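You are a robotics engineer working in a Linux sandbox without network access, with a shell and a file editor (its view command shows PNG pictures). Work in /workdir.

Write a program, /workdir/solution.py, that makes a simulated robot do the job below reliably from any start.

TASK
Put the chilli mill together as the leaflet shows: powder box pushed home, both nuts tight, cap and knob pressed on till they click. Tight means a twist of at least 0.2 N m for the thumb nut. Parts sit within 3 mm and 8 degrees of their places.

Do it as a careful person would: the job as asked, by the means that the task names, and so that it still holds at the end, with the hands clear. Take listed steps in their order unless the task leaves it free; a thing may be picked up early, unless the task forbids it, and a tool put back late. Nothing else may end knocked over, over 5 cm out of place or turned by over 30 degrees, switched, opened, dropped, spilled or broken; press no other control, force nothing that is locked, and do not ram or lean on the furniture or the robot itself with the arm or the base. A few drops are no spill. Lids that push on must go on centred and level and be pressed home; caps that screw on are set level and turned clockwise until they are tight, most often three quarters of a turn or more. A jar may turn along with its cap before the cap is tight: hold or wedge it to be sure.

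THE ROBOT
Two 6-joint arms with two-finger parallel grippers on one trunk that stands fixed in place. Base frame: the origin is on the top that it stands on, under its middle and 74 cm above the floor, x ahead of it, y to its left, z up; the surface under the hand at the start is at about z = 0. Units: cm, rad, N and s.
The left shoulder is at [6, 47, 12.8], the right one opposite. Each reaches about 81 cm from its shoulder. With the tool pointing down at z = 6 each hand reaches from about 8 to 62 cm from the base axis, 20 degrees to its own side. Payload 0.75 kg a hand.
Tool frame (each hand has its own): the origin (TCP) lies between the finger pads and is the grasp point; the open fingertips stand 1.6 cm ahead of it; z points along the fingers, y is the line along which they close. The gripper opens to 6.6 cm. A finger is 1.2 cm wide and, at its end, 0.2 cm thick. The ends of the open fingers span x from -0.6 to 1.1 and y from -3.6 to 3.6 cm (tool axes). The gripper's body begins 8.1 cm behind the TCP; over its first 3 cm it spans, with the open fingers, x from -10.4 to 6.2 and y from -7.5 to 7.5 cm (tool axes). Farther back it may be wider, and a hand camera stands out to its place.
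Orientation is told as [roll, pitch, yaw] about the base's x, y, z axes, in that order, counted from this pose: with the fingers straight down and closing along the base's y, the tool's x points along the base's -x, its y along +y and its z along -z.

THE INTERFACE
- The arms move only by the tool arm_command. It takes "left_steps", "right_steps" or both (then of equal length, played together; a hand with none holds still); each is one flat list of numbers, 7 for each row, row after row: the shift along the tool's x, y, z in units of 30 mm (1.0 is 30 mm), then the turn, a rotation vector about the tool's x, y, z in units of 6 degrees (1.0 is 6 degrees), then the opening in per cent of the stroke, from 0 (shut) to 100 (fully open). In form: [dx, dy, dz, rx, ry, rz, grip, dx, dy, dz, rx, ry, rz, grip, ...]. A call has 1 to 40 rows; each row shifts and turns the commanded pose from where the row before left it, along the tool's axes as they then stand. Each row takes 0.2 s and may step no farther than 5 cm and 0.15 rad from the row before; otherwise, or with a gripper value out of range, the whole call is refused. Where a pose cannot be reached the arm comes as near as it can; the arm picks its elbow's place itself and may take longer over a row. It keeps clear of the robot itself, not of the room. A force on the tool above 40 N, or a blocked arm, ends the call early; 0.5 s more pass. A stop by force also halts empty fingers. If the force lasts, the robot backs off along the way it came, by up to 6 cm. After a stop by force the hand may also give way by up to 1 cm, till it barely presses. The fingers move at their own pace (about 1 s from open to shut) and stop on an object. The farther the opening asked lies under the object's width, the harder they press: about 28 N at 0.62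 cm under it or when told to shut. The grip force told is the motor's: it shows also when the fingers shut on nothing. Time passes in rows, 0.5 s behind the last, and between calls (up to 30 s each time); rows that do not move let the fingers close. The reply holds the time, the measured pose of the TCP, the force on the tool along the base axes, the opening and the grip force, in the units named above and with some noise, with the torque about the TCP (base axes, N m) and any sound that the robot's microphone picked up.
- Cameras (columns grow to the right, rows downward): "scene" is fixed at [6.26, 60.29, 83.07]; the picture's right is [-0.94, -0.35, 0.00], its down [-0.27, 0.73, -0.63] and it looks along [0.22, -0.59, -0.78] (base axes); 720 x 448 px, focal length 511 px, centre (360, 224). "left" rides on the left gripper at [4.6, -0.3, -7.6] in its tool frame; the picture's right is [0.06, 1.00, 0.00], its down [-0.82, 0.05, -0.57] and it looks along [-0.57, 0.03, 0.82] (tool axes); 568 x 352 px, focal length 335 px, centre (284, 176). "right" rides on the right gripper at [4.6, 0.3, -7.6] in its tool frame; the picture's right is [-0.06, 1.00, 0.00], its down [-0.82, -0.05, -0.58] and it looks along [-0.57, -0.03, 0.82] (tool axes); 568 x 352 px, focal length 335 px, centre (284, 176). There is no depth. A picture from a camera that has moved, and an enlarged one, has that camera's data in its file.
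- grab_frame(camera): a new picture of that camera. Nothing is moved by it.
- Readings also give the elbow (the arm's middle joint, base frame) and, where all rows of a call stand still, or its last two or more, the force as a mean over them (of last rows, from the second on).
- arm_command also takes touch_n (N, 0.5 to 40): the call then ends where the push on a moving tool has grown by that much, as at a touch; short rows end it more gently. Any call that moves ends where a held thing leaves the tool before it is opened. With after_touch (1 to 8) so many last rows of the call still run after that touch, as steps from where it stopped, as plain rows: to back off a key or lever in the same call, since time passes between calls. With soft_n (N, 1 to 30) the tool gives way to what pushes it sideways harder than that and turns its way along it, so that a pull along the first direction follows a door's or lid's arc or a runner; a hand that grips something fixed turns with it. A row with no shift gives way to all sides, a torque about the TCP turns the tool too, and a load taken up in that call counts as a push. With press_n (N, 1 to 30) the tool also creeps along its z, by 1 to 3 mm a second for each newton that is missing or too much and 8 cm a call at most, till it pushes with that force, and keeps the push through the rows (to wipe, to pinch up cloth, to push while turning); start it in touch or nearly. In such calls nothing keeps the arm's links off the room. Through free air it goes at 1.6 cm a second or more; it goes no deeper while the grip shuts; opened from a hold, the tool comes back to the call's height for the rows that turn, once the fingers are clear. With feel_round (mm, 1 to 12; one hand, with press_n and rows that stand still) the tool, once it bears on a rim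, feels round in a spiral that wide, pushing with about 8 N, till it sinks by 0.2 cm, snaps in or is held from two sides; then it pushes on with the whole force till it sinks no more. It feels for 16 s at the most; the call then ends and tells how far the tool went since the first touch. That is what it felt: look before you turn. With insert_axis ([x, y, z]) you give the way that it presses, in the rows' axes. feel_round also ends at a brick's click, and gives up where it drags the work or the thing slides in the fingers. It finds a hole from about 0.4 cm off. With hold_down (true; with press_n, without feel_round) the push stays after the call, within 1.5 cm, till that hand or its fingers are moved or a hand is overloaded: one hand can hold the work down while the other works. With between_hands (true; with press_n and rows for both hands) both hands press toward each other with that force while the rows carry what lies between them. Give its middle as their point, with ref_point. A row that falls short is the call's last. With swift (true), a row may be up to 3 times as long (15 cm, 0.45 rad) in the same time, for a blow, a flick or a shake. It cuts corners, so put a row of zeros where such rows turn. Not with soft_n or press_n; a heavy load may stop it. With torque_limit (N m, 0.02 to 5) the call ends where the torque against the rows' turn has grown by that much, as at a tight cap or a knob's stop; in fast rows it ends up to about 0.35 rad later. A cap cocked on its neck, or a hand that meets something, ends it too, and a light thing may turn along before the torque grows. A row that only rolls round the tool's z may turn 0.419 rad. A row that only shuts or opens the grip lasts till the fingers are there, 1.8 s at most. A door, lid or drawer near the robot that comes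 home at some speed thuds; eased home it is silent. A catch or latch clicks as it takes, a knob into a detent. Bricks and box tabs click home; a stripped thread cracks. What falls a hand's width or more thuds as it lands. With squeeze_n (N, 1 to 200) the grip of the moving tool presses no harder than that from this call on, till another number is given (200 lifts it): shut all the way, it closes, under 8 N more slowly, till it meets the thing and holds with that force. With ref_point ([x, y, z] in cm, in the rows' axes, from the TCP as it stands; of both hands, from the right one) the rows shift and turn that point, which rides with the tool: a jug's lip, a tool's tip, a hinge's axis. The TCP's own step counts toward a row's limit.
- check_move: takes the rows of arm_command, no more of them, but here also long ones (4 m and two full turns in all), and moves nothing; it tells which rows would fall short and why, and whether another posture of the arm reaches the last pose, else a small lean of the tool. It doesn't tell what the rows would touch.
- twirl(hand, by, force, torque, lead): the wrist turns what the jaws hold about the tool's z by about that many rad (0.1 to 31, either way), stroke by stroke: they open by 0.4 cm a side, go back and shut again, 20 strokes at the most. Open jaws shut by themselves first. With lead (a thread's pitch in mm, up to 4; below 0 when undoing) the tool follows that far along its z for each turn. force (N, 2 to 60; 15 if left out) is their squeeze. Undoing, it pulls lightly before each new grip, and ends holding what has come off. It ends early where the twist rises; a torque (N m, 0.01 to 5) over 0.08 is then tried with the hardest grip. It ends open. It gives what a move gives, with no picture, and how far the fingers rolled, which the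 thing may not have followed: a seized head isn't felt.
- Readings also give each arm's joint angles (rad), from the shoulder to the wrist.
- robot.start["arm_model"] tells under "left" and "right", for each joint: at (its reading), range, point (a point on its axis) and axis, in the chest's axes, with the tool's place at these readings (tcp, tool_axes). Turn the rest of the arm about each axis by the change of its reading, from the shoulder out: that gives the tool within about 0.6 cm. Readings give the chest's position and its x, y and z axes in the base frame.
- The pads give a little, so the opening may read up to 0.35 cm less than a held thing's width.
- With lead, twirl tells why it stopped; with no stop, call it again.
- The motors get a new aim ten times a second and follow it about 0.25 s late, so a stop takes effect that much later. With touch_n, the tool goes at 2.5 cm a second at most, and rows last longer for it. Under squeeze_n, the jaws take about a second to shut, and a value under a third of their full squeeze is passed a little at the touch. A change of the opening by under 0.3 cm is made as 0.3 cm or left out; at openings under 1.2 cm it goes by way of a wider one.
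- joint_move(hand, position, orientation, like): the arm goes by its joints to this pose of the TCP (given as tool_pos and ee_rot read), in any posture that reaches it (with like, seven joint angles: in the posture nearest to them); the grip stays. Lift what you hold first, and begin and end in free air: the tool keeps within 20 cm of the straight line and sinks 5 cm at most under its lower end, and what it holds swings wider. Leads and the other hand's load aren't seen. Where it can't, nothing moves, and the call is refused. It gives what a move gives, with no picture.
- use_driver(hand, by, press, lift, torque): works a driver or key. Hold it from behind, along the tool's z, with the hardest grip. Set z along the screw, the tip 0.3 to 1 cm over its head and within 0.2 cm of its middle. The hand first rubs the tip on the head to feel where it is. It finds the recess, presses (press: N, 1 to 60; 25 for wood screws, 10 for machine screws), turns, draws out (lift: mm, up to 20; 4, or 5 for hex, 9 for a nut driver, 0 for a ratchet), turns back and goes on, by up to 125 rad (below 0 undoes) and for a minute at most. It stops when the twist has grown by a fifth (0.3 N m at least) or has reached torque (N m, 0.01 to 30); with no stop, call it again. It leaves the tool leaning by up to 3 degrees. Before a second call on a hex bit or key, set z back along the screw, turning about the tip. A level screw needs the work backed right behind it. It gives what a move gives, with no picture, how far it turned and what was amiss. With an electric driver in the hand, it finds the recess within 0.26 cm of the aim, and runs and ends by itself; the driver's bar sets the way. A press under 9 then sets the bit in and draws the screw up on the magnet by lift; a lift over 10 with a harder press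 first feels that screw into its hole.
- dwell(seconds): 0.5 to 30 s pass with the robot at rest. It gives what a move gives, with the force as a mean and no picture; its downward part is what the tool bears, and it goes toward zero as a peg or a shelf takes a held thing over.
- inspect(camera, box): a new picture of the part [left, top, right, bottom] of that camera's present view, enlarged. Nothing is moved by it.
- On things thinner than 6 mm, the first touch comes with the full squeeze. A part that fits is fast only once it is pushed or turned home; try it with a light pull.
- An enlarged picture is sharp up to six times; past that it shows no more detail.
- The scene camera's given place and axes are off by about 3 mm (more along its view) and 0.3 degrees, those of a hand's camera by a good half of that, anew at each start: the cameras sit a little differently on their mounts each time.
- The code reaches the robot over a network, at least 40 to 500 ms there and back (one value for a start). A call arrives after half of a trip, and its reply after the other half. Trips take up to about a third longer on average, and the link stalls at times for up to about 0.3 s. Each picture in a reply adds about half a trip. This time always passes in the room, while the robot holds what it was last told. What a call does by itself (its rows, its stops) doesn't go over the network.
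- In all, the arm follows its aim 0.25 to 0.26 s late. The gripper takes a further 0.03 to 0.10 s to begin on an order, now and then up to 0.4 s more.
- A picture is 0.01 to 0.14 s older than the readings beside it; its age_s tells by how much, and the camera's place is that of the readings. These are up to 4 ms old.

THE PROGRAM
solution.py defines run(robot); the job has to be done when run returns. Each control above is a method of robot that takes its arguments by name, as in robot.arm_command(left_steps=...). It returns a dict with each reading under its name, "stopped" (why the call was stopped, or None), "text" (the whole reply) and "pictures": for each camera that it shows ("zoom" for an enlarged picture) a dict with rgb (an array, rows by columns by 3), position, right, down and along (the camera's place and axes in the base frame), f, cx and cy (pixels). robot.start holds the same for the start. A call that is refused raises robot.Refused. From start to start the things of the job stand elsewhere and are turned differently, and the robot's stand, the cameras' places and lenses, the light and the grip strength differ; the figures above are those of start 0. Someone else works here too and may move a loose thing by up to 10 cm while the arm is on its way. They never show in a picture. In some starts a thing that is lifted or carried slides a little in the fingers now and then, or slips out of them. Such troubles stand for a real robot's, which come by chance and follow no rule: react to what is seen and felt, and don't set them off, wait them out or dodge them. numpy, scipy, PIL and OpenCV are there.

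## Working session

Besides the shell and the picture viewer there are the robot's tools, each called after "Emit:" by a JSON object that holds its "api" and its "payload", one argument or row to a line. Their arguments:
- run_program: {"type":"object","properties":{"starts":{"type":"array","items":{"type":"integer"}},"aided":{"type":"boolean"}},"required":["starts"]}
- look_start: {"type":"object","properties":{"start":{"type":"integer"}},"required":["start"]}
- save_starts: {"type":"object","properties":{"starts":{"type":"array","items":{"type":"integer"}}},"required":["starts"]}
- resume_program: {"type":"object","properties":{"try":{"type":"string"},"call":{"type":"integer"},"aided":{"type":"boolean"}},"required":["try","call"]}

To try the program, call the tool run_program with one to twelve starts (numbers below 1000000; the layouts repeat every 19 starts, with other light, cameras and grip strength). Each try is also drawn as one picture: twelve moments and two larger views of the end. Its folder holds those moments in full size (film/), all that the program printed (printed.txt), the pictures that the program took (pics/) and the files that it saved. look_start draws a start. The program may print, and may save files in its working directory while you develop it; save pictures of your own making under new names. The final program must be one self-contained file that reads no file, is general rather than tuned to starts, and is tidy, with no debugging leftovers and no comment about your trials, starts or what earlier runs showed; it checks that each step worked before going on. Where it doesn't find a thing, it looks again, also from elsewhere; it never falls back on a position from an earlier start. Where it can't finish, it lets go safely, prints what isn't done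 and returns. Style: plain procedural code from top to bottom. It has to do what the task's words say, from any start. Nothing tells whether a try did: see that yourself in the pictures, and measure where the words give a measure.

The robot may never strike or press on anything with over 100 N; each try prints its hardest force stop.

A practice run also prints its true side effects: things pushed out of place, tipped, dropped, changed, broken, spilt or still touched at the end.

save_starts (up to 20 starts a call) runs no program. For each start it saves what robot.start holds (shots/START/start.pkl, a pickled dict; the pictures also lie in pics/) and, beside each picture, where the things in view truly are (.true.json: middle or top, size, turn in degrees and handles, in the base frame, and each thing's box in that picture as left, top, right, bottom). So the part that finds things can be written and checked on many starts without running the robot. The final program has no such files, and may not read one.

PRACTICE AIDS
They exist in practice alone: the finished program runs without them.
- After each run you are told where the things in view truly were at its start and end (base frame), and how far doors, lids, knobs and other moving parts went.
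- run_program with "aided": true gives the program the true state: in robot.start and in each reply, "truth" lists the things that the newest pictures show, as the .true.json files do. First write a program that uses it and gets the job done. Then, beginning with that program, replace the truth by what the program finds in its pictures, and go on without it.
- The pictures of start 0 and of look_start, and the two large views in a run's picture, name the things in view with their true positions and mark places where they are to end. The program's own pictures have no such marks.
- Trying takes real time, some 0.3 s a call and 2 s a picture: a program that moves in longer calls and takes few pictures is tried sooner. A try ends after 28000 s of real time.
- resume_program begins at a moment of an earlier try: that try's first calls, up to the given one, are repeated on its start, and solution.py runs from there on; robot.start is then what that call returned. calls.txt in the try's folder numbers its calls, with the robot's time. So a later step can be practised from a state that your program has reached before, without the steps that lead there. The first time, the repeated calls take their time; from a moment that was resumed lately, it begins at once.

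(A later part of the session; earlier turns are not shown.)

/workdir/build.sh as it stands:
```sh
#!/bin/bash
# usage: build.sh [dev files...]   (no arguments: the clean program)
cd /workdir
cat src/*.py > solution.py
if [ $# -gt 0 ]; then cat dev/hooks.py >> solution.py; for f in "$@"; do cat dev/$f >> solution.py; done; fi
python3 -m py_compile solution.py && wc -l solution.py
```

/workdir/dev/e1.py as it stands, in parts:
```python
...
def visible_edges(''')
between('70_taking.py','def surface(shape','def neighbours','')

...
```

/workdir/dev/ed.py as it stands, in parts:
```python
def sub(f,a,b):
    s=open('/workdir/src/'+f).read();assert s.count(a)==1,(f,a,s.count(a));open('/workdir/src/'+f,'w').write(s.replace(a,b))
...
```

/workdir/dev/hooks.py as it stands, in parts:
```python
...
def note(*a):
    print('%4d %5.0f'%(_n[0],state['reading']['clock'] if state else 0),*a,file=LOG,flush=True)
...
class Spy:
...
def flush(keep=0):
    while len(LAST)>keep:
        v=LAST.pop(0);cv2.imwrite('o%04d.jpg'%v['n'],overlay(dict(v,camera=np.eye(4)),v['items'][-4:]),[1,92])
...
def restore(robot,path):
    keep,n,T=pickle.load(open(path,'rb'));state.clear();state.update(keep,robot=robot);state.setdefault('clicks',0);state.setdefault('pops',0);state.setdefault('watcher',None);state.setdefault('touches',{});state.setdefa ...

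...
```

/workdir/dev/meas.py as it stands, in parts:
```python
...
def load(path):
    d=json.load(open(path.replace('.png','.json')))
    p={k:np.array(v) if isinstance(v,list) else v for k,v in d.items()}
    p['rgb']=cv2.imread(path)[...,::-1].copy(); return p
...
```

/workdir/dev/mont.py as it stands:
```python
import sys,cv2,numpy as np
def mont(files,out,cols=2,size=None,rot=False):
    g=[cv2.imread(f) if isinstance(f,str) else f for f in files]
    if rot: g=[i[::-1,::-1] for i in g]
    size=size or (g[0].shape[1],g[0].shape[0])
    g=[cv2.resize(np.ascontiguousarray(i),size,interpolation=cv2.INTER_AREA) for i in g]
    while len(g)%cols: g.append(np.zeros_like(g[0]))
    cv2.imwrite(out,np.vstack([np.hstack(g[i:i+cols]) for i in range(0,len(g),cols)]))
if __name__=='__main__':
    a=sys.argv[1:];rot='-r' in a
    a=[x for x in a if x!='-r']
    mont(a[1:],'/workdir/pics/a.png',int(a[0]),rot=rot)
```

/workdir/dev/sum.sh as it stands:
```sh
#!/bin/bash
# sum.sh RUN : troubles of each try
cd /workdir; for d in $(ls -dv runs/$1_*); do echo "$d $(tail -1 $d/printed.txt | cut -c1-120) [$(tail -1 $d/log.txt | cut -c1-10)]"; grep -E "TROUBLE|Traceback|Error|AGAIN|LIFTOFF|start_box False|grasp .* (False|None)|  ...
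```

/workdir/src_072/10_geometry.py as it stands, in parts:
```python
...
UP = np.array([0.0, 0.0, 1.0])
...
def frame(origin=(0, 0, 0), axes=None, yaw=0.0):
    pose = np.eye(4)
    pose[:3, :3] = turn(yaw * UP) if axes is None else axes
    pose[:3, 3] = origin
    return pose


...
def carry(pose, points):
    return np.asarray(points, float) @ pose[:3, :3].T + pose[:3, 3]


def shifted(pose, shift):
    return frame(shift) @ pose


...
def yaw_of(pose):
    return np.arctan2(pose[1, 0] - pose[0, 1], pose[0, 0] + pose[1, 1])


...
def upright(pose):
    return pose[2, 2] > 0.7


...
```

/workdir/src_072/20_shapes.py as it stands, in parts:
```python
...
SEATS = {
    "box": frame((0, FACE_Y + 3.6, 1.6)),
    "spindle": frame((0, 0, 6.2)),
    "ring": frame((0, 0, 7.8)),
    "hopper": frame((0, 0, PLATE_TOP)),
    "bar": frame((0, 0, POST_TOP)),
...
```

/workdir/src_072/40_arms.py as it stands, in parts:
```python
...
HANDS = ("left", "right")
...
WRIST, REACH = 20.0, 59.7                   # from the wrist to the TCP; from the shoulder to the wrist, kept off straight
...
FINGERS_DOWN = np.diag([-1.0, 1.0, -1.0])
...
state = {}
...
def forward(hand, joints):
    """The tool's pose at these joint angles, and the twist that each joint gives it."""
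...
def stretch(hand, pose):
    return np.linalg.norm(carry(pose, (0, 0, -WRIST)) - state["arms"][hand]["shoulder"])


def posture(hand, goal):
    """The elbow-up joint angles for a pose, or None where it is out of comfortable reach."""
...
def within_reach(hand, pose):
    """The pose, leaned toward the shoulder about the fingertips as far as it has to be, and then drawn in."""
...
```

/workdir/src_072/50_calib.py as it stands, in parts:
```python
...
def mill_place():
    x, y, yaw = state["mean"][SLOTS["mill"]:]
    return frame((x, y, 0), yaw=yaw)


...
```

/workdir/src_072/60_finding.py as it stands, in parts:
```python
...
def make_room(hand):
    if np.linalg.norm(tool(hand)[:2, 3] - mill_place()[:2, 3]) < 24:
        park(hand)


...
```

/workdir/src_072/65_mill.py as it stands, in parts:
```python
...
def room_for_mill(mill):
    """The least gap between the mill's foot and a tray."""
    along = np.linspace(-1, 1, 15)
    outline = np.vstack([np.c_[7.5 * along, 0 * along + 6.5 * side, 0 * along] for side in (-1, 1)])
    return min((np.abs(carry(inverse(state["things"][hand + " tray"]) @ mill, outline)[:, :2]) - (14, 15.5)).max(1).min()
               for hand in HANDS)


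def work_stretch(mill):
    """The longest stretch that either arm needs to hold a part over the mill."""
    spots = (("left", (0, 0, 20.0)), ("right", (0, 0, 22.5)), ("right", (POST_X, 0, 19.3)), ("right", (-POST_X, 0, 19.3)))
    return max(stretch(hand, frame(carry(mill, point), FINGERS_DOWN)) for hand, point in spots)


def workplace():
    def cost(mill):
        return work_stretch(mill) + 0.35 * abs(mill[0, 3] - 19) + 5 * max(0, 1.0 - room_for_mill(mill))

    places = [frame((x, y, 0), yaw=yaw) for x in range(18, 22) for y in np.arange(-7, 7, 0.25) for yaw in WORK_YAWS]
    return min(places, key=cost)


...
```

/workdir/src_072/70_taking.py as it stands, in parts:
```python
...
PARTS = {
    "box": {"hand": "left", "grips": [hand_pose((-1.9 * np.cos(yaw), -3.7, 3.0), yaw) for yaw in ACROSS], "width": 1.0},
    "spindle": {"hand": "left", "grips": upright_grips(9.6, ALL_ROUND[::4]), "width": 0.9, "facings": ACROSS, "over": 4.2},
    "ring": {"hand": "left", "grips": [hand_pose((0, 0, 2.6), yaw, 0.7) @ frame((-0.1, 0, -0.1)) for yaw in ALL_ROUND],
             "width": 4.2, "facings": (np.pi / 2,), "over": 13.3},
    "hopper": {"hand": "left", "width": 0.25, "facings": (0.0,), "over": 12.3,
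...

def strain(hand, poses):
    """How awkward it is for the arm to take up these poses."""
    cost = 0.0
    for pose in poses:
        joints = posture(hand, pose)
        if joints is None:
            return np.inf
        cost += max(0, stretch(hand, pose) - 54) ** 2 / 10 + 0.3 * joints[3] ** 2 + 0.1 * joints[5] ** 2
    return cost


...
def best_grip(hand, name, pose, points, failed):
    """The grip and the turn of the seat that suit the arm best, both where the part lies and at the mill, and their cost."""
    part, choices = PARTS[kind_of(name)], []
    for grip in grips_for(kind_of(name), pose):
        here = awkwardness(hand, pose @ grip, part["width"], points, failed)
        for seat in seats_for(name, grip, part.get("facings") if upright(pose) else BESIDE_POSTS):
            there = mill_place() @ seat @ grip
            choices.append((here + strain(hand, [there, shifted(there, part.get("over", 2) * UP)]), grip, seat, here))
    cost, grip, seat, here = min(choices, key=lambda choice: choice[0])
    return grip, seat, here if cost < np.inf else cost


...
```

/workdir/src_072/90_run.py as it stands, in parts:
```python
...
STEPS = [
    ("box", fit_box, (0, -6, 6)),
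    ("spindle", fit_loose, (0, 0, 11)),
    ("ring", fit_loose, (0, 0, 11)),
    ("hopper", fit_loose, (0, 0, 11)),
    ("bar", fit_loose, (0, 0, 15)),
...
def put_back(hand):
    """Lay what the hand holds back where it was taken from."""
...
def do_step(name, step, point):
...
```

```bash
cd /workdir; cat > /tmp/t1.py <<'EOF'
import sys,pickle,glob
sys.path.insert(0,'/workdir/dev')
from src import *
for d in sorted(glob.glob('/workdir/runs/072_start*'))+sorted(glob.glob('/workdir/runs/069_start*'))+sorted(glob.glob('/workdir/runs/066_start*')):
    try: keep,n,T=pickle.load(open(d+'/state_spacer.pkl','rb'))
    except Exception as e: print(d,'none');continue
    state.clear();state.update(keep)
    m=mill_place();w=workplace()
    print(d[-12:],'mill',m[:2,3].round(2),round(np.degrees(yaw_of(m))),'ws %.2f'%work_stretch(m),'goal',w[:2,3].round(2),round(np.degrees(yaw_of(w))),'ws %.2f room %.2f'%(work_stretch(w),room_for_mill(w)),[ (h,state['arms'][h]['shoulder'].round(1)) for h in HANDS])
    print('    ',{k:round(stretch(PARTS[k]['hand'],frame(carry(m,(SEATS.get(k,SEATS['first nut'])[:3,3]))+(PARTS[k]['over']+PARTS[k]['grips'][0][2,3])*UP,FINGERS_DOWN)),1) for k in PARTS if k not in('box','ring','hopper')})
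EOF
python3 /tmp/t1.py
```

```text
072_start200 mill [18.08  1.7 ] 176 ws 58.30 goal [19.  2.] 180 ws 58.74 room 1.10 [('left', array([ 6. , 47. , 12.8])), ('right', array([  6. , -47. ,  12.8]))]
     {'spindle': np.float64(54.2), 'bar': np.float64(57.9), 'nut': np.float64(57.8), 'spacer': np.float64(58.3), 'crank': np.float64(58.4), 'cap': np.float64(58.4), 'knob': np.float64(53.6)}
072_start201 mill [18.13 -1.28] 174 ws 56.73 goal [19.   -0.75] 175 ws 56.48 room 1.16 [('left', array([ 6. , 47. , 12.8])), ('right', array([  6. , -47. ,  12.8]))]
     {'spindle': np.float64(56.7), 'bar': np.float64(55.4), 'nut': np.float64(55.2), 'spacer': np.float64(55.8), 'crank': np.float64(56.0), 'cap': np.float64(55.9), 'knob': np.float64(51.3)}
072_start202 mill [18.53 -1.95] 169 ws 57.39 goal [19.   -0.75] 170 ws 56.48 room 3.14 [('left', array([ 6. , 47. , 12.8])), ('right', array([  6. , -47. ,  12.8]))]
     {'spindle': np.float64(57.4), 'bar': np.float64(54.9), 'nut': np.float64(54.4), 'spacer': np.float64(55.4), 'crank': np.float64(55.6), 'cap': np.float64(55.5), 'knob': np.float64(50.9)}
072_start203 mill [18.23  3.5 ] -174 ws 60.27 goal [18.   2.5] 180 ws 58.97 room 1.01 [('left', array([ 6. , 47. , 12.8])), ('right', array([  6. , -47. ,  12.8]))]
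     {'spindle': np.float64(52.7), 'bar': np.float64(59.4), 'nut': np.float64(60.2), 'spacer': np.float64(59.8), 'crank': np.float64(60.0), 'cap': np.float64(60.0), 'knob': np.float64(55.4)}
072_start204 mill [17.97 -2.3 ] 167 ws 57.55 goal [19.   -0.75] 170 ws 56.49 room 1.80 [('left', array([ 6. , 47. , 12.8])), ('right', array([  6. , -47. ,  12.8]))]
     {'spindle': np.float64(57.6), 'bar': np.float64(54.5), 'nut': np.float64(53.8), 'spacer': np.float64(55.0), 'crank': np.float64(55.2), 'cap': np.float64(55.1), 'knob': np.float64(50.5)}
/workdir/runs/069_start117 none
/workdir/runs/069_start121 none
069_start128 mill [19.34 -0.41] 172 ws 56.83 goal [19.   -0.75] 170 ws 56.48 room 2.00 [('left', array([ 6. , 47. , 12.8])), ('right', array([  6. , -47. ,  12.8]))]
     {'spindle': np.float64(56.3), 'bar': np.float64(56.4), 'nut': np.float64(56.1), 'spacer': np.float64(56.8), 'crank': np.float64(57.0), 'cap': np.float64(56.9), 'knob': np.float64(52.2)}
069_start135 mill [18.29 -1.6 ] 172 ws 57.05 goal [19.   -0.75] 170 ws 56.48 room 5.74 [('left', array([ 6. , 47. , 12.8])), ('right', array([  6. , -47. ,  12.8]))]
     {'spindle': np.float64(57.0), 'bar': np.float64(55.2), 'nut': np.float64(54.9), 'spacer': np.float64(55.6), 'crank': np.float64(55.8), 'cap': np.float64(55.7), 'knob': np.float64(51.1)}
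069_start140 mill [17.62 -1.84] 172 ws 57.09 goal [18.   -2.25] 170 ws 57.51 room 1.07 [('left', array([ 6. , 47. , 12.8])), ('right', array([  6. , -47. ,  12.8]))]
     {'spindle': np.float64(57.1), 'bar': np.float64(54.8), 'nut': np.float64(54.4), 'spacer': np.float64(55.3), 'crank': np.float64(55.5), 'cap': np.float64(55.4), 'knob': np.float64(50.8)}
066_start113 mill [19.12 -2.45] 170 ws 57.94 goal [19.   -0.75] 170 ws 56.48 room 3.67 [('left', array([ 6. , 47. , 12.8])), ('right', array([  6. , -47. ,  12.8]))]
     {'spindle': np.float64(57.9), 'bar': np.float64(54.7), 'nut': np.float64(54.2), 'spacer': np.float64(55.1), 'crank': np.float64(55.3), 'cap': np.float64(55.2), 'knob': np.float64(50.6)}
066_start124 mill [18.59  1.57] 175 ws 58.32 goal [19.  2.] 180 ws 58.76 room 1.20 [('left', array([ 6. , 47. , 12.8])), ('right', array([  6. , -47. ,  12.8]))]
     {'spindle': np.float64(54.4), 'bar': np.float64(57.9), 'nut': np.float64(57.8), 'spacer': np.float64(58.3), 'crank': np.float64(58.5), 'cap': np.float64(58.4), 'knob': np.float64(53.7)}
066_start136 mill [18.25 -1.97] 171 ws 57.34 goal [19.   -0.75] 170 ws 56.49 room 2.02 [('left', array([ 6. , 47. , 12.8])), ('right', array([  6. , -47. ,  12.8]))]
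     {'spindle': np.float64(57.3), 'bar': np.float64(54.9), 'nut': np.float64(54.4), 'spacer': np.float64(55.3), 'crank': np.float64(55.5), 'cap': np.float64(55.4), 'knob': np.float64(50.8)}
066_start152 mill [19.92 -1.28] 176 ws 57.13 goal [19.   -0.75] 170 ws 56.48 room 1.72 [('left', array([ 6. , 47. , 12.8])), ('right', array([  6. , -47. ,  12.8]))]
     {'spindle': np.float64(57.1), 'bar': np.float64(55.8), 'nut': np.float64(56.0), 'spacer': np.float64(56.2), 'crank': np.float64(56.4), 'cap': np.float64(56.4), 'knob': np.float64(51.8)}
066_start159 mill [16.79 -1.66] 161 ws 56.76 goal [18.   -2.25] 170 ws 57.51 room 1.13 [('left', array([ 6. , 47. , 12.8])), ('right', array([  6. , -47. ,  12.8]))]
     {'spindle': np.float64(56.8), 'bar': np.float64(54.8), 'nut': np.float64(53.4), 'spacer': np.float64(55.2), 'crank': np.float64(55.4), 'cap': np.float64(55.4), 'knob': np.float64(50.8)}
```

```bash
cd /workdir; cat > /tmp/t2.py <<'EOF'
import sys,pickle,glob
sys.path.insert(0,'/workdir/dev')
from src import *
keep,n,T=pickle.load(open('/workdir/runs/072_start203/state_spacer.pkl','rb'))
state.clear();state.update(keep)
a=state['arms']['right'];print(a['range'],a['points'],a['zero'])
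for e in np.arange(-0.2,1.0,0.1):
    q=a['zero'].copy();q[2]=e
    print(round(e,2),round(stretch('right',forward('right',q)[0]),2))
EOF
python3 /tmp/t2.py; awk '/== hopper/{p=1} p' runs/072_start203/log.txt | cut -c1-200 | head -70
```

```text
[[-3.05  3.05]
 [-1.82  1.22]
 [ 0.03  3.11]
 [-3.05  3.05]
 [-1.83  2.2 ]
 [-3.05  3.05]] [[  6.   -47.01   8.  ]
 [  6.   -47.01  12.8 ]
 [ 17.4  -31.61  36.64]
 [ 28.82 -16.19  42.28]
 [ 34.53  -8.48  45.1 ]
 [ 34.45  -8.6   34.63]] [ 0.93  0.48  0.8  -0.    1.87  0.93]
-0.2 59.4
-0.1 59.92
0.0 60.29
0.1 60.52
0.2 60.59
0.3 60.51
0.4 60.28
0.5 59.89
0.6 59.36
0.7 58.68
0.8 57.85
0.9 56.88
 248   393 == hopper 
 248   393 SAVED hopper
 251   404   mill l 0.67 202 s1.3 [ 0.02 -0.13 -0.28] (17.51 2.64 -0.15 y-179.2 t0.2) 
 253   407   grip bar (40.54 -14.77 1.06 y92.0 t0.4) None <40.54 -14.56 2.16 y92.0 t0.4> cost 0.1 crowd 0.0
 255   414     seen bar (40.42 -14.70 1.56 y93.4 t2.5) 2.30 
 257   416     seen bar (40.34 -14.63 1.58 y93.3 t2.2) 2.43 
 267   429   grasp bar 2.4 True shut 2.37 short -0.19
 273   438   gauge bar (-0.02 -0.21 20.09 y179.7 t0.6) -> 0.76/163 (-0.00 0.13 20.24 y179.4 t1.2) 0.79/168 (0.00 0.13 20.30 y179.2 t2.2)  l0.66/243 r0.84/65
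 276   442   gauge bar (0.12 -0.02 20.21 y179.7 t0.3) -> 0.75/162 (0.10 0.01 20.26 y179.8 t0.5) 0.80/171 (0.09 0.01 20.31 y179.7 t1.3)  l0.66/244 r0.82/68
 279   448   enter 5.75 True in 3 calls (0.01 -0.02 19.14 y-180.0 t0.3) [2.6, 17.8, 3.3] 2.37
 285   455   enter 4.35 True in 6 calls (-0.11 0.02 17.74 y179.9 t0.2) [3.7, 15.3, 2.7] 2.37
 294   478   enter 2.75 False in 9 calls (-0.05 -0.03 16.95 y-179.9 t0.1) [-0.8, -1.1, -0.8] 2.37
 295   478    STUCK  
 295   478   LIFTOFF
 299   482   gauge bar (-0.16 -0.14 20.00 y-179.9 t0.5) -> 0.77/165 (-0.17 -0.17 20.03 y-179.9 t0.6) 0.85/182 (-0.19 -0.16 20.06 y-180.0 t1.8)  l0.66/245 r0.81/65
 302   486   gauge bar (-0.19 -0.02 19.65 y179.8 t0.9) -> 0.83/176 (-0.17 -0.03 19.73 y179.9 t0.8) 0.79/168 (-0.17 -0.04 19.73 y179.9 t0.6)  l0.68/250 r0.84/67
 308   499   enter 5.75 True in 6 calls (0.04 0.09 19.08 y179.8 t0.3) [-1.3, -3.5, -5.8] 2.37
 314   509   enter 4.35 True in 6 calls (-0.03 0.16 17.51 y179.9 t0.5) [1.7, 11.9, 1.6] 2.37
 323   531   enter 2.75 False in 9 calls (0.10 -0.00 16.49 y-179.9 t0.1) [-2.1, -7.4, -3.0] 2.37
 324   531    STUCK  
 324   531   LIFTOFF
 329   537   gauge bar (-0.06 0.10 19.98 y-180.0 t0.9) -> 0.84/181 (-0.17 0.12 20.03 y-179.8 t0.8) 0.84/181 (-0.17 0.11 20.02 y-179.8 t0.6)  l0.66/244 r0.75/60
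 332   541   gauge bar (-0.20 0.24 20.31 y179.6 t0.3) -> 0.83/177 (-0.11 0.25 20.35 y179.5 t0.2) 0.83/177 (-0.11 0.25 20.35 y179.5 t0.1)  l0.66/246 r0.76/59
 335   547   enter 5.75 True in 3 calls (0.05 0.08 19.06 y179.8 t0.1) [4.1, 16.7, 3.1] 2.37
 339   552   enter 4.35 True in 4 calls (-0.03 0.08 17.89 y179.9 t0.2) [2.4, 14.9, 3.0] 2.37
 349   572   enter 2.75 True in 10 calls (0.13 0.07 16.18 y180.0 t1.5) [1.1, 8.0, 0.8] 2.37
 353   575   gauge bar (-0.10 0.19 16.46 y-180.0 t1.3) -> 0.80/165 (0.05 0.13 16.47 y179.9 t1.3) 0.80/164 (0.04 0.13 16.47 y179.9 t1.5)  l0.62/201 r0.64/81
 356   579   gauge bar (-0.06 0.26 16.55 y179.9 t0.1) -> 0.79/161 (-0.33 0.32 16.51 y-179.8 t0.5) 0.80/162 (-0.35 0.32 16.51 y-179.8 t0.4)  l0.61/198 r0.62/75
 361   591   gauge bar (0.10 0.05 14.89 y179.7 t1.0) -> 0.90/179 (0.10 0.11 14.81 y-180.0 t0.7) 0.93/186 (0.09 0.09 14.81 y-179.9 t0.8)  l0.62/167 r0.74/140
 361   591   studs True (0.10 0.11 14.81 y-180.0 t0.7) [2.8, 3.6, -0.2] 2.37
 363   596   lowered (0.12 0.11 13.95 y-180.0 t0.8) [3.5, 9.2, 6.1] 2.37
 365   596   gauge bar (0.12 0.11 13.95 y-180.0 t0.8) -> 0.84/149 (0.09 0.12 13.94 y-180.0 t0.6) 0.89/158 (0.09 0.10 13.94 y-179.9 t1.0)  l0.67/163 r0.69/137
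 371   605   meas bar (0.00 0.00 13.85 y180.0 t0.0) -> 0.86/208 (0.08 0.03 13.96 y179.9 t0.4)  l0.59/223 r0.55/155
 371   605   meas bar (0.00 0.00 13.85 y180.0 t0.0) -> 0.86/206 (0.08 0.02 13.96 y179.9 t0.6)  l0.59/223 r0.55/155
 371   605 == bar 
 371   605 SAVED bar
 373   611   grip first nut (24.54 -17.09 0.35 y-0.0 t0.0) [] <24.54 -17.09 2.25 y90.0 t0.0> cost 0.1 crowd 0.0
 375   618     seen nut (24.52 -16.72 0.17 y-0.0 t0.1) 2.48 
 377   620     seen nut (24.52 -16.76 0.30 y-0.0 t0.2) 2.54 
 389   635   grasp first nut 2.6 True shut 2.46 short -0.20
 395   644   gauge first nut (-5.63 -0.05 16.89 y90.1 t0.4) -> 0.81/44 (-5.89 0.18 17.21 y90.1 t0.4) 0.91/49 (-5.76 0.21 17.36 y90.0 t3.1)  l0.74/335 r0.92/92
 399   648   gauge first nut (-5.63 -0.03 16.37 y90.1 t0.5) -> 0.85/46 (-5.64 -0.04 16.39 y90.2 t0.5) 0.87/48 (-5.75 -0.05 16.31 y90.0 t4.6)  l0.73/330 r0.94/102
 404   656   enter 1.15 True in 5 calls (-5.60 -0.01 15.36 y90.0 t0.2) [5.2, 16.0, 3.3] 2.46
 406   658   lowered (-5.58 -0.01 15.22 y90.0 t0.5) [2.4, 9.3, 2.2] 2.46
 411   666     seen nut (22.81 3.26 15.39 y0.0 t0.2) 1.94 
 419   682     seen nut (22.89 3.29 15.33 y-0.0 t0.3) 2.30 
 427   698     seen nut (22.86 3.28 15.28 y0.0 t0.3) 2.23 
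 436   714     seen nut (22.89 3.31 15.22 y-0.0 t0.2) 2.31 
 444   729     seen nut (22.90 3.25 15.09 y0.0 t0.3) 2.25 
 453   746     seen nut (22.91 3.28 15.05 y0.0 t0.3) 2.35 
 461   761     seen nut (22.90 3.28 14.98 y0.0 t0.2) 2.26 
 469   778     seen nut (22.90 3.25 14.86 y0.0 t0.3) 2.28 
 473   782    ! arm_command {'squeeze_n': 14, 'torque_limit': 0.12} ['stopped in row 8 (right hand): the held thing left the tool; cp is now the measured one'] 'stopped in row 8 (right hand): the held
 477   789     seen nut (23.74 4.18 14.77 y0.0 t0.2) 2.13 
 483   798   screw 0.34 5.40:0.04 z16.9 5.40:0.04/12 z17.5 5.39:0.04/11 z17.0 5.39:0.03/11 z17.3 5.41:0.04/11 z16.8 5.40:-0.02/11 z17.1 5.40:0.00/11 z16.5 5.40:-0.02S/4 z17.5 0.04:0.26/33 0.04:0.31 0.
 487   803   mill l 0.70 334 s10.8 [ 0.61  0.59 -0.12] (18.22 3.29 -0.07 y-174.0 t0.1) 
 488   803   meas first nut (-5.60 0.00 14.55 y90.0 t0.0) -> 0.87/81 (-5.59 -0.01 14.59 y90.0 t0.6)  l0.71/335 r0.76/98
 488   803   meas first nut (-5.60 0.00 14.55 y90.0 t0.0) -> 0.88/81 (-5.60 -0.02 14.60 y90.0 t1.5)  l0.71/335 r0.76/98
 488   803 == first nut 
 488   803 SAVED first_nut
 490   809   grip second nut (24.25 -10.66 0.37 y0.0 t0.0) [] <24.25 -10.66 2.27 y45.0 t0.0> cost 0.0 crowd 0.0
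 492   814     seen nut (24.35 -10.43 0.10 y0.0 t0.1) 2.61 
 494   816     seen nut (24.33 -10.47 0.27 y0.0 t0.2) 2.47 
 506   831   grasp second nut 2.6 True shut 2.43 short -0.18
 512   839   gauge second nut (5.67 -0.15 17.34 y134.8 t0.2) -> 0.53/29 (5.51 0.16 17.62 y134.7 t0.1) 0.83/45 (5.57 0.20 17.77 y134.8 t1.0)  l0.70/335 r0.67/200
 517   844   gauge second nut (5.58 0.05 16.30 y135.0 t0.1) -> 1.00/55 (5.61 0.05 16.34 y135.1 t0.2) 1.05/56 (5.61 0.04 16.34 y135.1 t0.7)  l0.70/333 r0.69/210
 520   850   enter 1.15 True in 3 calls (5.64 0.00 15.27 y134.9 t0.4) [0.4, 16.1, 4.8] 2.43
 522   853   lowered (5.64 -0.01 15.26 y134.9 t1.1) [-1.0, 11.2, 7.4] 2.43
 527   861     seen nut (12.20 3.15 15.36 y-0.0 t0.2) 2.10 
 535   876     seen nut (12.20 3.19 15.29 y0.0 t0.1) 2.18 
```

```bash
cd /workdir; cat > /tmp/e.py <<'EOF'
import sys
sys.path.insert(0,'/workdir/dev')
from ed import *
sub('70_taking.py','''def strain(hand, poses):
    """How awkward it is for the arm to take up these poses."""
    cost = 0.0
    for pose in poses:
        joints = posture(hand, pose)
''','''def strain(hand, poses, slack=0.0):
    """How awkward it is for the arm to take up these poses, if the tool may lean to make up `slack` of its reach."""
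    cost = 0.0
    for pose in poses:
        joints = posture(hand, within_reach(hand, pose) if REACH <= stretch(hand, pose) < REACH + slack else pose)
''')
sub('70_taking.py','''            there = mill_place() @ seat @ grip
            choices.append((here + strain(hand, [there, shifted(there, part.get("over", 2) * UP)]), grip, seat, here))
''','''            there = [shifted(mill_place() @ seat @ grip, height * UP) for height in (0, part.get("over", 2))]
            choices.append((here + strain(hand, there, 3.0 * upright(pose)), grip, seat, here))
''')
sub('65_mill.py','5 * max(0, 1.0 - room_for_mill(mill))','5 * max(0, 0.7 - room_for_mill(mill))')
EOF
python3 /tmp/e.py
cat > dev/x3.py <<'EOF'
def run(robot):
  try:
    robot=Spy(robot)
    restore(robot,'/workdir/runs/072_start203/state_spacer.pkl');note('RESUMED')
    for s in STEPS[8:]: do_step(*s)
    for h in HANDS: put_back(h);make_room(h)
  except Exception: note(traceback.format_exc())
  flush()
EOF
./build.sh x3.py; sed -n 664,667p runs/072_start203/calls.txt | cut -c1-100
cat > /tmp/t3.py <<'EOF'
import json,glob
seen={}
for d in sorted(glob.glob('/workdir/shots/*')):
    try: s=int(d.split('/')[-1].replace('start',''))
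    except: continue
    for f in glob.glob(d+'/**/*.true.json',recursive=True):
        j=json.load(open(f));j=j if isinstance(j,list) else j.get('things',j)
        for t in j:
            if 'tray' in t['name']: seen.setdefault(s%19,{})[t['name'][:5]]=(t['centre'][:2],t['yaw'])
for k in sorted(seen): print(k,seen[k])
EOF
python3 /tmp/t3.py
```

```text
2460 solution.py
664 1080.2 s inspect
665 1081.2 s grab_frame
666 1088.7 s arm_command
667 1089.8 s arm_command
0 {'crank': ([36.7, -25.7], -89.0), 'burr ': ([36.2, 30.8], -91.0)}
1 {'crank': ([31.8, -27.0], -89.0), 'burr ': ([30.8, 32.7], -89.0)}
2 {'crank': ([36.6, -33.1], -89.0), 'burr ': ([35.7, 28.1], -87.0)}
3 {'crank': ([31.5, -26.0], -90.0), 'burr ': ([32.2, 32.4], -90.0)}
4 {'crank': ([36.7, -29.4], -92.0), 'burr ': ([35.5, 27.2], -88.0)}
5 {'crank': ([31.5, -26.0], -90.0), 'burr ': ([30.9, 30.6], -92.0)}
6 {'crank': ([36.9, -19.7], -89.0), 'burr ': ([36.2, 37.4], -89.0)}
7 {'burr ': ([37.2, 19.8], -90.0), 'crank': ([36.5, -36.0], -90.0)}
8 {'crank': ([32.0, -25.5], -90.0), 'burr ': ([32.3, 31.8], -90.0)}
9 {'crank': ([31.3, -27.9], -92.0), 'burr ': ([30.8, 31.1], -91.0)}
10 {'crank': ([31.5, -21.0], -90.0), 'burr ': ([30.8, 37.4], -93.0)}
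11 {'burr ': ([30.9, 22.8], -89.0), 'crank': ([31.5, -36.0], -90.0)}
12 {'crank': ([36.5, -27.6], -92.0), 'burr ': ([36.5, 33.0], -90.0)}
13 {'burr ': ([31.5, 35.0], -93.0), 'crank': ([31.4, -20.1], -87.0)}
14 {'crank': ([31.5, -26.0], -90.0), 'burr ': ([31.7, 32.6], -92.0)}
15 {'crank': ([36.5, -31.0], -90.0), 'burr ': ([36.3, 28.0], -91.0)}
16 {'crank': ([36.2, -29.6], -89.0), 'burr ': ([35.4, 28.3], -88.0)}
17 {'crank': ([36.5, -35.5], -88.0), 'burr ': ([36.8, 23.4], -90.0)}
18 {'crank': ([31.6, -27.6], -89.0), 'burr ': ([31.8, 31.0], -88.0)}
```

Emit:
{"api": "resume_program", "payload": {
  "try": "072_start203",
  "call": 665
}}

```text
start 203: the program ran to its end; ended at 1402 s after 197 calls; force stops 0; side effects: none; picture: runs/073_start203/film.png
truly, at the start (base frame, cm): chilli mill middle [37.4, 8.2, 7.9], turned 79.0 degrees; powder box middle [25.1, 27.8, 2.4], turned -93.0 degrees; burr spindle middle [39.0, 24.5, 7.5], turned -93.0 degrees; ring burr middle [24.8, 39.8, 1.5], turned -93.0 degrees; brass hopper middle [37.2, 37.7, 2.8], turned -93.0 degrees; red bridge bar middle [39.7, -14.6, 1.6], turned -87.0 degrees; white spacer middle [24.1, -23.4, 1.4], turned -87.0 degrees; black crank middle [31.2, -18.4, 2.4], turned 72.0 degrees; thumb nut middle [23.4, -10.5, 1.1], turned -87.0 degrees; thumb nut middle [23.8, -16.9, 1.1], turned -87.0 degrees; domed cap middle [24.4, -29.4, 1.4], turned -87.0 degrees; wooden crank knob middle [33.8, -28.0, 2.2], turned -87.0 degrees; crank tray middle [31.4, -20.1, 0.7], turned -87.0 degrees; leaflet middle [57.8, 7.6, 13.3], turned -90.0 degrees; burr tray middle [31.5, 34.9, 1.2], turned -93.0 degrees
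truly, at the end (base frame, cm): chilli mill middle [17.2, 3.5, 7.9], turned -174.0 degrees; powder box middle [17.0, 5.6, 3.5], turned -174.0 degrees; burr spindle middle [17.2, 3.4, 12.8], turned -174.0 degrees; ring burr middle [17.2, 3.5, 8.8], turned 115.0 degrees; brass hopper middle [17.3, 3.5, 10.9], turned 123.0 degrees; red bridge bar middle [17.1, 3.4, 14.1], turned -174.0 degrees; white spacer middle [17.2, 3.4, 15.5], turned 56.0 degrees; black crank middle [17.5, -0.2, 17.7], turned -84.0 degrees; thumb nut middle [11.6, 2.9, 15.2], turned -137.0 degrees; thumb nut middle [22.8, 4.1, 15.2], turned 174.0 degrees; domed cap middle [17.2, 3.3, 19.2], turned -114.0 degrees; wooden crank knob middle [17.9, -3.8, 18.6], turned -99.0 degrees; burr tray middle [31.5, 34.9, 1.2], turned -93.0 degrees; crank tray middle [31.4, -20.1, 0.7], turned -87.0 degrees; top lunch tin middle [15.5, -63.5, 2.3], turned -90.0 degrees; rice tin middle [1.5, -63.5, 2.3], turned -90.0 degrees
```

```bash
cd /workdir; grep -vE "seen|meas|mill " runs/073_start203/log.txt | grep -v "      \. " | cut -c1-170 | head -50; ./build.sh none.py
```

```text
 665  1081 RESUMED
 676  1115   grip crank (30.73 -21.50 0.65 y71.9 t7.6) None <30.81 -21.61 2.86 y72.1 t7.6> cost 0.1 crowd 0.0
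 692  1140   grasp crank 2.0 True shut 1.95 short 0.13
 698  1149   gauge crank (0.08 0.10 20.70 y179.9 t0.3) -> 0.58/136 (0.20 0.23 20.69 y179.9 t0.5) 0.60/141 (0.21 0.33 20.59 y-179.5 t1.2)  l0.73/361 r0.67/143
 701  1153   gauge crank (0.09 0.11 20.33 y179.9 t0.6) -> 0.61/143 (0.07 0.19 20.33 y-179.7 t0.5) 0.60/140 (0.08 0.23 20.26 y-179.3 t1.2)  l0.73/362 r0.70/134
 705  1160   enter 3.00 True in 4 calls (0.00 -0.02 19.28 y-179.9 t1.3) [0.1, 3.3, 3.1] 1.95
 710  1166   enter 1.60 True in 5 calls (0.01 -0.02 16.99 y-179.8 t1.4) [0.9, 9.0, 8.5] 1.95
 712  1168   lowered (0.04 -0.03 16.68 y-179.9 t1.0) [1.2, 8.5, 9.3] 1.95
 714  1168   gauge crank (0.04 -0.03 16.68 y-179.9 t1.0) -> 0.69/155 (-0.01 0.02 16.61 y-179.7 t0.9) 0.74/170 (-0.02 0.00 16.60 y-179.8 t0.6)  l0.71/295 r0.68/135
 732  1200 == crank 
 732  1200 SAVED crank
 734  1207   grip cap (24.84 -30.19 0.41 y0.0 t0.0) None <24.99 -30.05 2.46 y45.0 t0.0> cost 0.0 crowd 0.0
 746  1225   grasp cap 1.8 True shut 1.66 short 0.07
 752  1234   gauge cap (0.12 -0.02 20.87 y135.2 t0.1) -> 0.25/7 (0.25 0.03 20.82 y135.2 t0.2) 0.72/18 (0.50 0.07 21.26 y135.3 t0.8)  l0.64/342 r0.53/148
 756  1238   gauge cap (-0.00 -0.13 20.11 y134.8 t0.8) -> 0.76/20 (-0.05 -0.08 20.08 y134.9 t0.8) 0.71/20 (-0.10 -0.07 19.92 y135.0 t3.1)  l0.63/325 r0.60/172
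 762  1247   enter 1.45 True in 6 calls (0.00 0.07 18.99 y135.1 t1.8) [-2.1, -5.7, -1.6] 1.66
 764  1250   lowered (0.01 -0.01 18.83 y135.0 t1.8) [0.7, 4.5, 10.0] 1.66
 766  1250   gauge cap (0.01 -0.01 18.83 y135.0 t1.8) -> 0.26/7 (0.06 -0.02 18.84 y134.9 t1.9) 0.81/22 (0.23 0.04 19.06 y135.0 t4.4)  l0.68/327 r0.65/195
 788  1279    ! arm_command {} ['heard: snap'] None
 796  1288 == cap 
 796  1288 SAVED cap
 800  1298   grip knob (34.87 -28.14 0.37 y-0.0 t0.1) None <35.06 -28.07 3.57 y22.5 t0.1> cost 0.0 crowd 0.0
 816  1320   grasp knob 2.65 True shut 2.50 short -0.12
 822  1327   gauge knob (0.09 7.07 20.85 y157.5 t0.2) -> 0.43/30 (0.06 7.11 21.03 y157.5 t0.1) 0.59/39 (0.12 7.11 21.20 y157.5 t2.0)  l0.72/374 r0.64/134
 828  1334   gauge knob (0.02 7.19 19.58 y157.4 t0.0) -> 0.64/42 (0.05 7.16 19.53 y157.5 t0.0) 0.64/43 (0.01 7.16 19.36 y157.5 t2.2)  l0.73/379 r0.66/135
 832  1341   enter 2.00 True in 4 calls (0.18 7.16 18.22 y157.5 t0.6) [1.0, 5.1, 4.2] 2.5
 834  1344   lowered (0.22 7.16 17.53 y157.4 t0.7) [0.6, 0.0, 4.5] 2.5
 836  1344   gauge knob (0.22 7.16 17.53 y157.4 t0.7) -> 0.75/42 (0.16 7.18 17.60 y157.5 t0.7) 0.69/42 (0.17 7.17 17.62 y157.5 t0.5)  l0.72/364 r0.66/126
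 852  1371    ! arm_command {'squeeze_n': 200} ['heard: snap'] None
 852  1377     fingers 4.16 33.3 [-2.4, -3.8, 3.2]
 855  1387   squeeze True  
 860  1390 == knob 
 860  1390 SAVED knob
2453 solution.py
```

Emit:
{"api": "run_program", "payload": {
  "starts": [205,206,207,208,215]
}}

```text
start 205: the program ran to its end; ended at 1177 s after 803 calls; force stops 0; side effects: none; picture: runs/074_start205/film.png
truly, at the start (base frame, cm): chilli mill middle [38.7, -2.6, 7.9], turned 141.0 degrees; powder box middle [30.1, 20.6, 2.4], turned -91.0 degrees; burr spindle middle [44.1, 17.9, 7.5], turned -91.0 degrees; ring burr middle [29.3, 32.6, 1.5], turned -91.0 degrees; brass hopper middle [41.8, 31.0, 2.8], turned -91.0 degrees; red bridge bar middle [45.0, -26.0, 1.6], turned -90.0 degrees; white spacer middle [29.0, -34.0, 1.4], turned -90.0 degrees; black crank middle [30.9, -44.8, 1.8], turned 1.0 degrees; thumb nut middle [29.0, -27.5, 1.1], turned -90.0 degrees; domed cap middle [29.0, -40.0, 1.4], turned -90.0 degrees; wooden crank knob middle [38.5, -39.0, 2.2], turned -90.0 degrees; crank tray middle [36.5, -31.0, 0.7], turned -90.0 degrees; burr tray middle [36.2, 28.0, 1.2], turned -91.0 degrees; leaflet middle [62.4, -4.0, 13.3], turned -89.0 degrees
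truly, at the end (base frame, cm): chilli mill middle [19.1, -1.4, 7.9], turned 169.0 degrees; powder box middle [19.5, 0.6, 3.5], turned 169.0 degrees; burr spindle middle [19.1, -1.5, 12.8], turned 171.0 degrees; ring burr middle [19.1, -1.5, 8.8], turned 97.0 degrees; brass hopper middle [19.1, -1.4, 10.9], turned 127.0 degrees; red bridge bar middle [19.1, -1.5, 14.1], turned 169.0 degrees; white spacer middle [19.1, -1.5, 15.5], turned -125.0 degrees; black crank middle [18.5, -5.0, 17.7], turned -99.0 degrees; thumb nut middle [13.6, -0.4, 15.2], turned 28.0 degrees; thumb nut middle [24.6, -2.5, 15.2], turned -153.0 degrees; domed cap middle [19.1, -1.6, 19.2], turned -125.0 degrees; wooden crank knob middle [18.0, -8.6, 18.6], turned -119.0 degrees; crank tray middle [36.5, -31.0, 0.7], turned -90.0 degrees; burr tray middle [36.2, 28.0, 1.2], turned -91.0 degrees
The mill is put together.

start 206: the program ran to its end; ended at 1052 s after 826 calls; force stops 0; side effects: none; picture: runs/074_start206/film.png
truly, at the start (base frame, cm): chilli mill middle [34.6, -2.8, 7.9], turned 13.0 degrees; powder box middle [29.6, 20.6, 2.4], turned -88.0 degrees; burr spindle middle [43.7, 18.6, 7.5], turned -88.0 degrees; ring burr middle [28.2, 32.6, 1.5], turned -88.0 degrees; brass hopper middle [40.7, 31.5, 2.8], turned -88.0 degrees; red bridge bar middle [44.6, -24.4, 1.6], turned -89.0 degrees; white spacer middle [28.8, -32.7, 1.4], turned -89.0 degrees; black crank middle [36.1, -26.8, 2.6], turned -52.0 degrees; thumb nut middle [28.5, -19.7, 1.1], turned -89.0 degrees; thumb nut middle [28.7, -26.2, 1.1], turned -89.0 degrees; domed cap middle [28.9, -38.7, 1.4], turned -89.0 degrees; wooden crank knob middle [38.4, -37.5, 2.2],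 turned -89.0 degrees; crank tray middle [36.2, -29.6, 0.7], turned -89.0 degrees; burr tray middle [35.4, 28.3, 1.2], turned -88.0 degrees; leaflet middle [63.0, -3.1, 13.3], turned -89.0 degrees
truly, at the end (base frame, cm): chilli mill middle [18.8, -1.2, 7.9], turned 176.0 degrees; powder box middle [18.9, 0.9, 3.5], turned 176.0 degrees; burr spindle middle [18.8, -1.3, 12.8], turned -5.0 degrees; ring burr middle [18.8, -1.2, 8.8], turned 102.0 degrees; brass hopper middle [18.8, -1.2, 10.9], turned 141.0 degrees; red bridge bar middle [18.8, -1.3, 14.1], turned 176.0 degrees; white spacer middle [18.8, -1.3, 15.5], turned -116.0 degrees; black crank middle [18.5, -4.8, 17.7], turned -95.0 degrees; thumb nut middle [13.2, -0.8, 15.2], turned 177.0 degrees; thumb nut middle [24.4, -1.6, 15.2], turned -146.0 degrees; domed cap middle [18.8, -1.4, 19.2], turned -114.0 degrees; wooden crank knob middle [18.2, -8.4, 18.6], turned -112.0 degrees; crank tray middle [36.2, -29.6, 0.7], turned -89.0 degrees; burr tray middle [35.4, 28.3, 1.2], turned -88.0 degrees
The mill is put together.

start 207: the program ran to its end; ended at 1062 s after 791 calls; force stops 0; side effects: none; picture: runs/074_start207/film.png
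truly, at the start (base frame, cm): chilli mill middle [36.5, -6.9, 7.9], turned -145.0 degrees; powder box middle [30.7, 15.9, 2.4], turned -90.0 degrees; burr spindle middle [44.9, 13.5, 7.5], turned -90.0 degrees; ring burr middle [29.8, 27.9, 1.5], turned -90.0 degrees; brass hopper middle [42.3, 26.5, 2.8], turned -90.0 degrees; red bridge bar middle [44.8, -30.3, 1.6], turned -88.0 degrees; white spacer middle [29.1, -38.7, 1.4], turned -88.0 degrees; black crank middle [46.5, -47.8, 2.4], turned -54.0 degrees; thumb nut middle [28.7, -25.7, 1.1], turned -88.0 degrees; thumb nut middle [28.9, -32.2, 1.1], turned -88.0 degrees; domed cap middle [29.2, -44.7, 1.4], turned -88.0 degrees; wooden crank knob middle [38.7, -43.4, 2.2], turned -88.0 degrees; crank tray middle [36.5, -35.5, 0.7], turned -88.0 degrees; burr tray middle [36.8, 23.4, 1.2], turned -90.0 degrees; leaflet middle [62.7, -8.8, 13.3], turned -89.0 degrees; door lever middle [77.2, 71.2, 28.1], turned to -0.0 degrees (shut 0.0, open 40.0)
truly, at the end (base frame, cm): chilli mill middle [18.5, -1.1, 7.9], turned 171.0 degrees; powder box middle [18.7, 1.0, 3.5], turned 171.0 degrees; burr spindle middle [18.5, -1.1, 12.8], turned 173.0 degrees; ring burr middle [18.5, -1.1, 8.8], turned 127.0 degrees; brass hopper middle [18.5, -1.1, 10.9], turned 132.0 degrees; red bridge bar middle [18.5, -1.1, 14.1], turned 171.0 degrees; white spacer middle [18.5, -1.1, 15.5], turned -120.0 degrees; black crank middle [18.1, -4.6, 17.7], turned -97.0 degrees; thumb nut middle [12.9, -0.2, 15.2], turned 24.0 degrees; thumb nut middle [24.0, -2.0, 15.2], turned -153.0 degrees; domed cap middle [18.5, -1.2, 19.2], turned -94.0 degrees; wooden crank knob middle [17.6, -8.2, 18.7], turned -96.0 degrees; crank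 tray middle [36.5, -35.5, 0.7], turned -88.0 degrees; burr tray middle [36.8, 23.4, 1.2], turned -90.0 degrees
truly, parts that move: door lever turns from 0 (shut) to 40 (open) degrees: -0 at the start, -0 to -0 on the way, -0 at the end
The mill is put together.

start 208: the program ran to its end; ended at 1113 s after 812 calls; force stops 0; side effects: none; picture: runs/074_start208/film.png
truly, at the start (base frame, cm): chilli mill middle [25.5, 2.0, 7.9], turned 158.0 degrees; powder box middle [25.9, 23.3, 2.4], turned -88.0 degrees; burr spindle middle [40.0, 21.2, 7.5], turned -88.0 degrees; ring burr middle [24.6, 35.3, 1.5], turned -88.0 degrees; brass hopper middle [37.2, 34.1, 2.8], turned -88.0 degrees; red bridge bar middle [39.9, -22.4, 1.6], turned -89.0 degrees; white spacer middle [24.1, -30.8, 1.4], turned -89.0 degrees; black crank middle [40.0, -43.2, 2.8], turned -136.0 degrees; thumb nut middle [23.8, -17.8, 1.1], turned -89.0 degrees; thumb nut middle [24.0, -24.3, 1.1], turned -89.0 degrees; domed cap middle [24.3, -36.8, 1.4], turned -89.0 degrees; wooden crank knob middle [33.7, -35.6, 2.2], turned -89.0 degrees; crank tray middle [31.6, -27.6, 0.7], turned -89.0 degrees; leaflet middle [58.5, 0.1, 13.3], turned -89.0 degrees; burr tray middle [31.8, 31.0, 1.2], turned -88.0 degrees
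truly, at the end (base frame, cm): chilli mill middle [19.5, -1.1, 7.9], turned 168.0 degrees; powder box middle [19.9, 1.0, 3.5], turned 168.0 degrees; burr spindle middle [19.5, -1.2, 12.8], turned -12.0 degrees; ring burr middle [19.6, -1.0, 8.8], turned 124.0 degrees; brass hopper middle [19.6, -1.0, 10.9], turned 128.0 degrees; red bridge bar middle [19.5, -1.1, 14.1], turned 168.0 degrees; white spacer middle [19.5, -1.1, 15.5], turned -118.0 degrees; black crank middle [18.8, -4.6, 17.7], turned -102.0 degrees; thumb nut middle [14.1, 0.1, 15.2], turned 71.0 degrees; thumb nut middle [25.0, -2.3, 15.2], turned -156.0 degrees; domed cap middle [19.5, -1.2, 19.2], turned -126.0 degrees; wooden crank knob middle [18.1, -8.1, 18.6], turned -120.0 degrees; burr tray middle [31.8, 31.0, 1.2], turned -88.0 degrees; crank tray middle [31.6, -27.6, 0.7], turned -89.0 degrees; top lunch tin middle [15.5, -68.5, 2.3], turned -90.0 degrees
The mill is put together.

start 215: the program ran to its end; ended at 1014 s after 784 calls; force stops 0; side effects: none; picture: runs/074_start215/film.png
truly, at the start (base frame, cm): chilli mill middle [29.6, 10.3, 7.9], turned -1.0 degrees; powder box middle [30.2, 29.8, 2.4], turned -89.0 degrees; burr spindle middle [44.4, 27.5, 7.5], turned -89.0 degrees; ring burr middle [29.2, 41.8, 1.5], turned -89.0 degrees; brass hopper middle [41.7, 40.4, 2.8], turned -89.0 degrees; red bridge bar middle [45.3, -14.5, 1.6], turned -89.0 degrees; white spacer middle [29.5, -22.8, 1.4], turned -89.0 degrees; black crank middle [36.4, -17.1, 2.5], turned 142.0 degrees; thumb nut middle [29.2, -9.8, 1.1], turned -89.0 degrees; thumb nut middle [29.4, -16.3, 1.1], turned -89.0 degrees; domed cap middle [29.6, -28.8, 1.4], turned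 -89.0 degrees; wooden crank knob middle [39.1, -27.6, 2.2], turned -89.0 degrees; crank tray middle [36.9, -19.7, 0.7], turned -89.0 degrees; burr tray middle [36.2, 37.4, 1.2], turned -89.0 degrees; leaflet middle [63.8, 5.3, 13.3], turned -91.0 degrees
truly, at the end (base frame, cm): chilli mill middle [17.6, 1.9, 7.9], turned 180.0 degrees; burr spindle middle [17.7, 2.0, 12.8], turned 1.0 degrees; ring burr middle [17.7, 2.0, 8.8], turned 111.0 degrees; brass hopper middle [17.7, 2.0, 10.9], turned 118.0 degrees; red bridge bar middle [17.7, 2.0, 14.1], turned 180.0 degrees; white spacer middle [17.7, 2.0, 15.5], turned -132.0 degrees; black crank middle [17.8, -1.5, 17.7], turned -89.0 degrees; thumb nut middle [23.2, 1.9, 15.2], turned -164.0 degrees; thumb nut middle [12.0, 2.0, 15.2], turned -144.0 degrees; domed cap middle [17.8, 1.9, 19.2], turned -136.0 degrees; wooden crank knob middle [17.9, -5.1, 18.7], turned -109.0 degrees; burr tray middle [36.2, 37.4, 1.2], turned -89.0 degrees; crank tray middle [37.0, -19.8, 0.7], turned -89.0 degrees; top lunch tin middle [20.5, -63.5, 2.3], turned -90.0 degrees; rice tin middle [6.5, -63.5, 2.3], turned -90.0 degrees
The mill is put together.
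```

```bash
cd /workdir; dev/sum.sh 074; grep -h "screw" runs/07[24]_*/log.txt | cut -c1-24 | awk '{printf "%s ",$4}'; echo; grep -E "meas box" runs/074_start215/log.txt | cut -c1-150
```

```text
runs/074_start205 The mill is put together. [ 801  1165]
 177   258   LIFTOFF
 796  1163   squeeze True  
runs/074_start206 The mill is put together. [ 824  1042]
 194   257   LIFTOFF
 228   298   AGAIN
 234   308   LIFTOFF
 819  1040   squeeze True  
runs/074_start207 The mill is put together. [ 789  1052]
  59    87   grasp box 1.0 None shut 0.00 short 0.00
 784  1050   squeeze True  
runs/074_start208 The mill is put together. [ 810  1102]
 440   602   grasp second nut 2.6 None shut 0.00 short 0.00
 805  1100   squeeze True  
runs/074_start215 The mill is put together. [ 782  1004]
 777  1002   squeeze True  
0.29 0.34 0.36 0.35 0.33 0.34 0.34 0.32 0.34 0.31 0.35 0.35 0.34 0.34 0.36 0.32 0.38 0.32 0.31 0.37 
 120   173   meas box (0.00 -1.90 1.60 y0.0 t0.0) -> 0.53/48 (0.03 -1.91 1.60 y0.2 t0.1)  r0.78/199 l0.69/223
```

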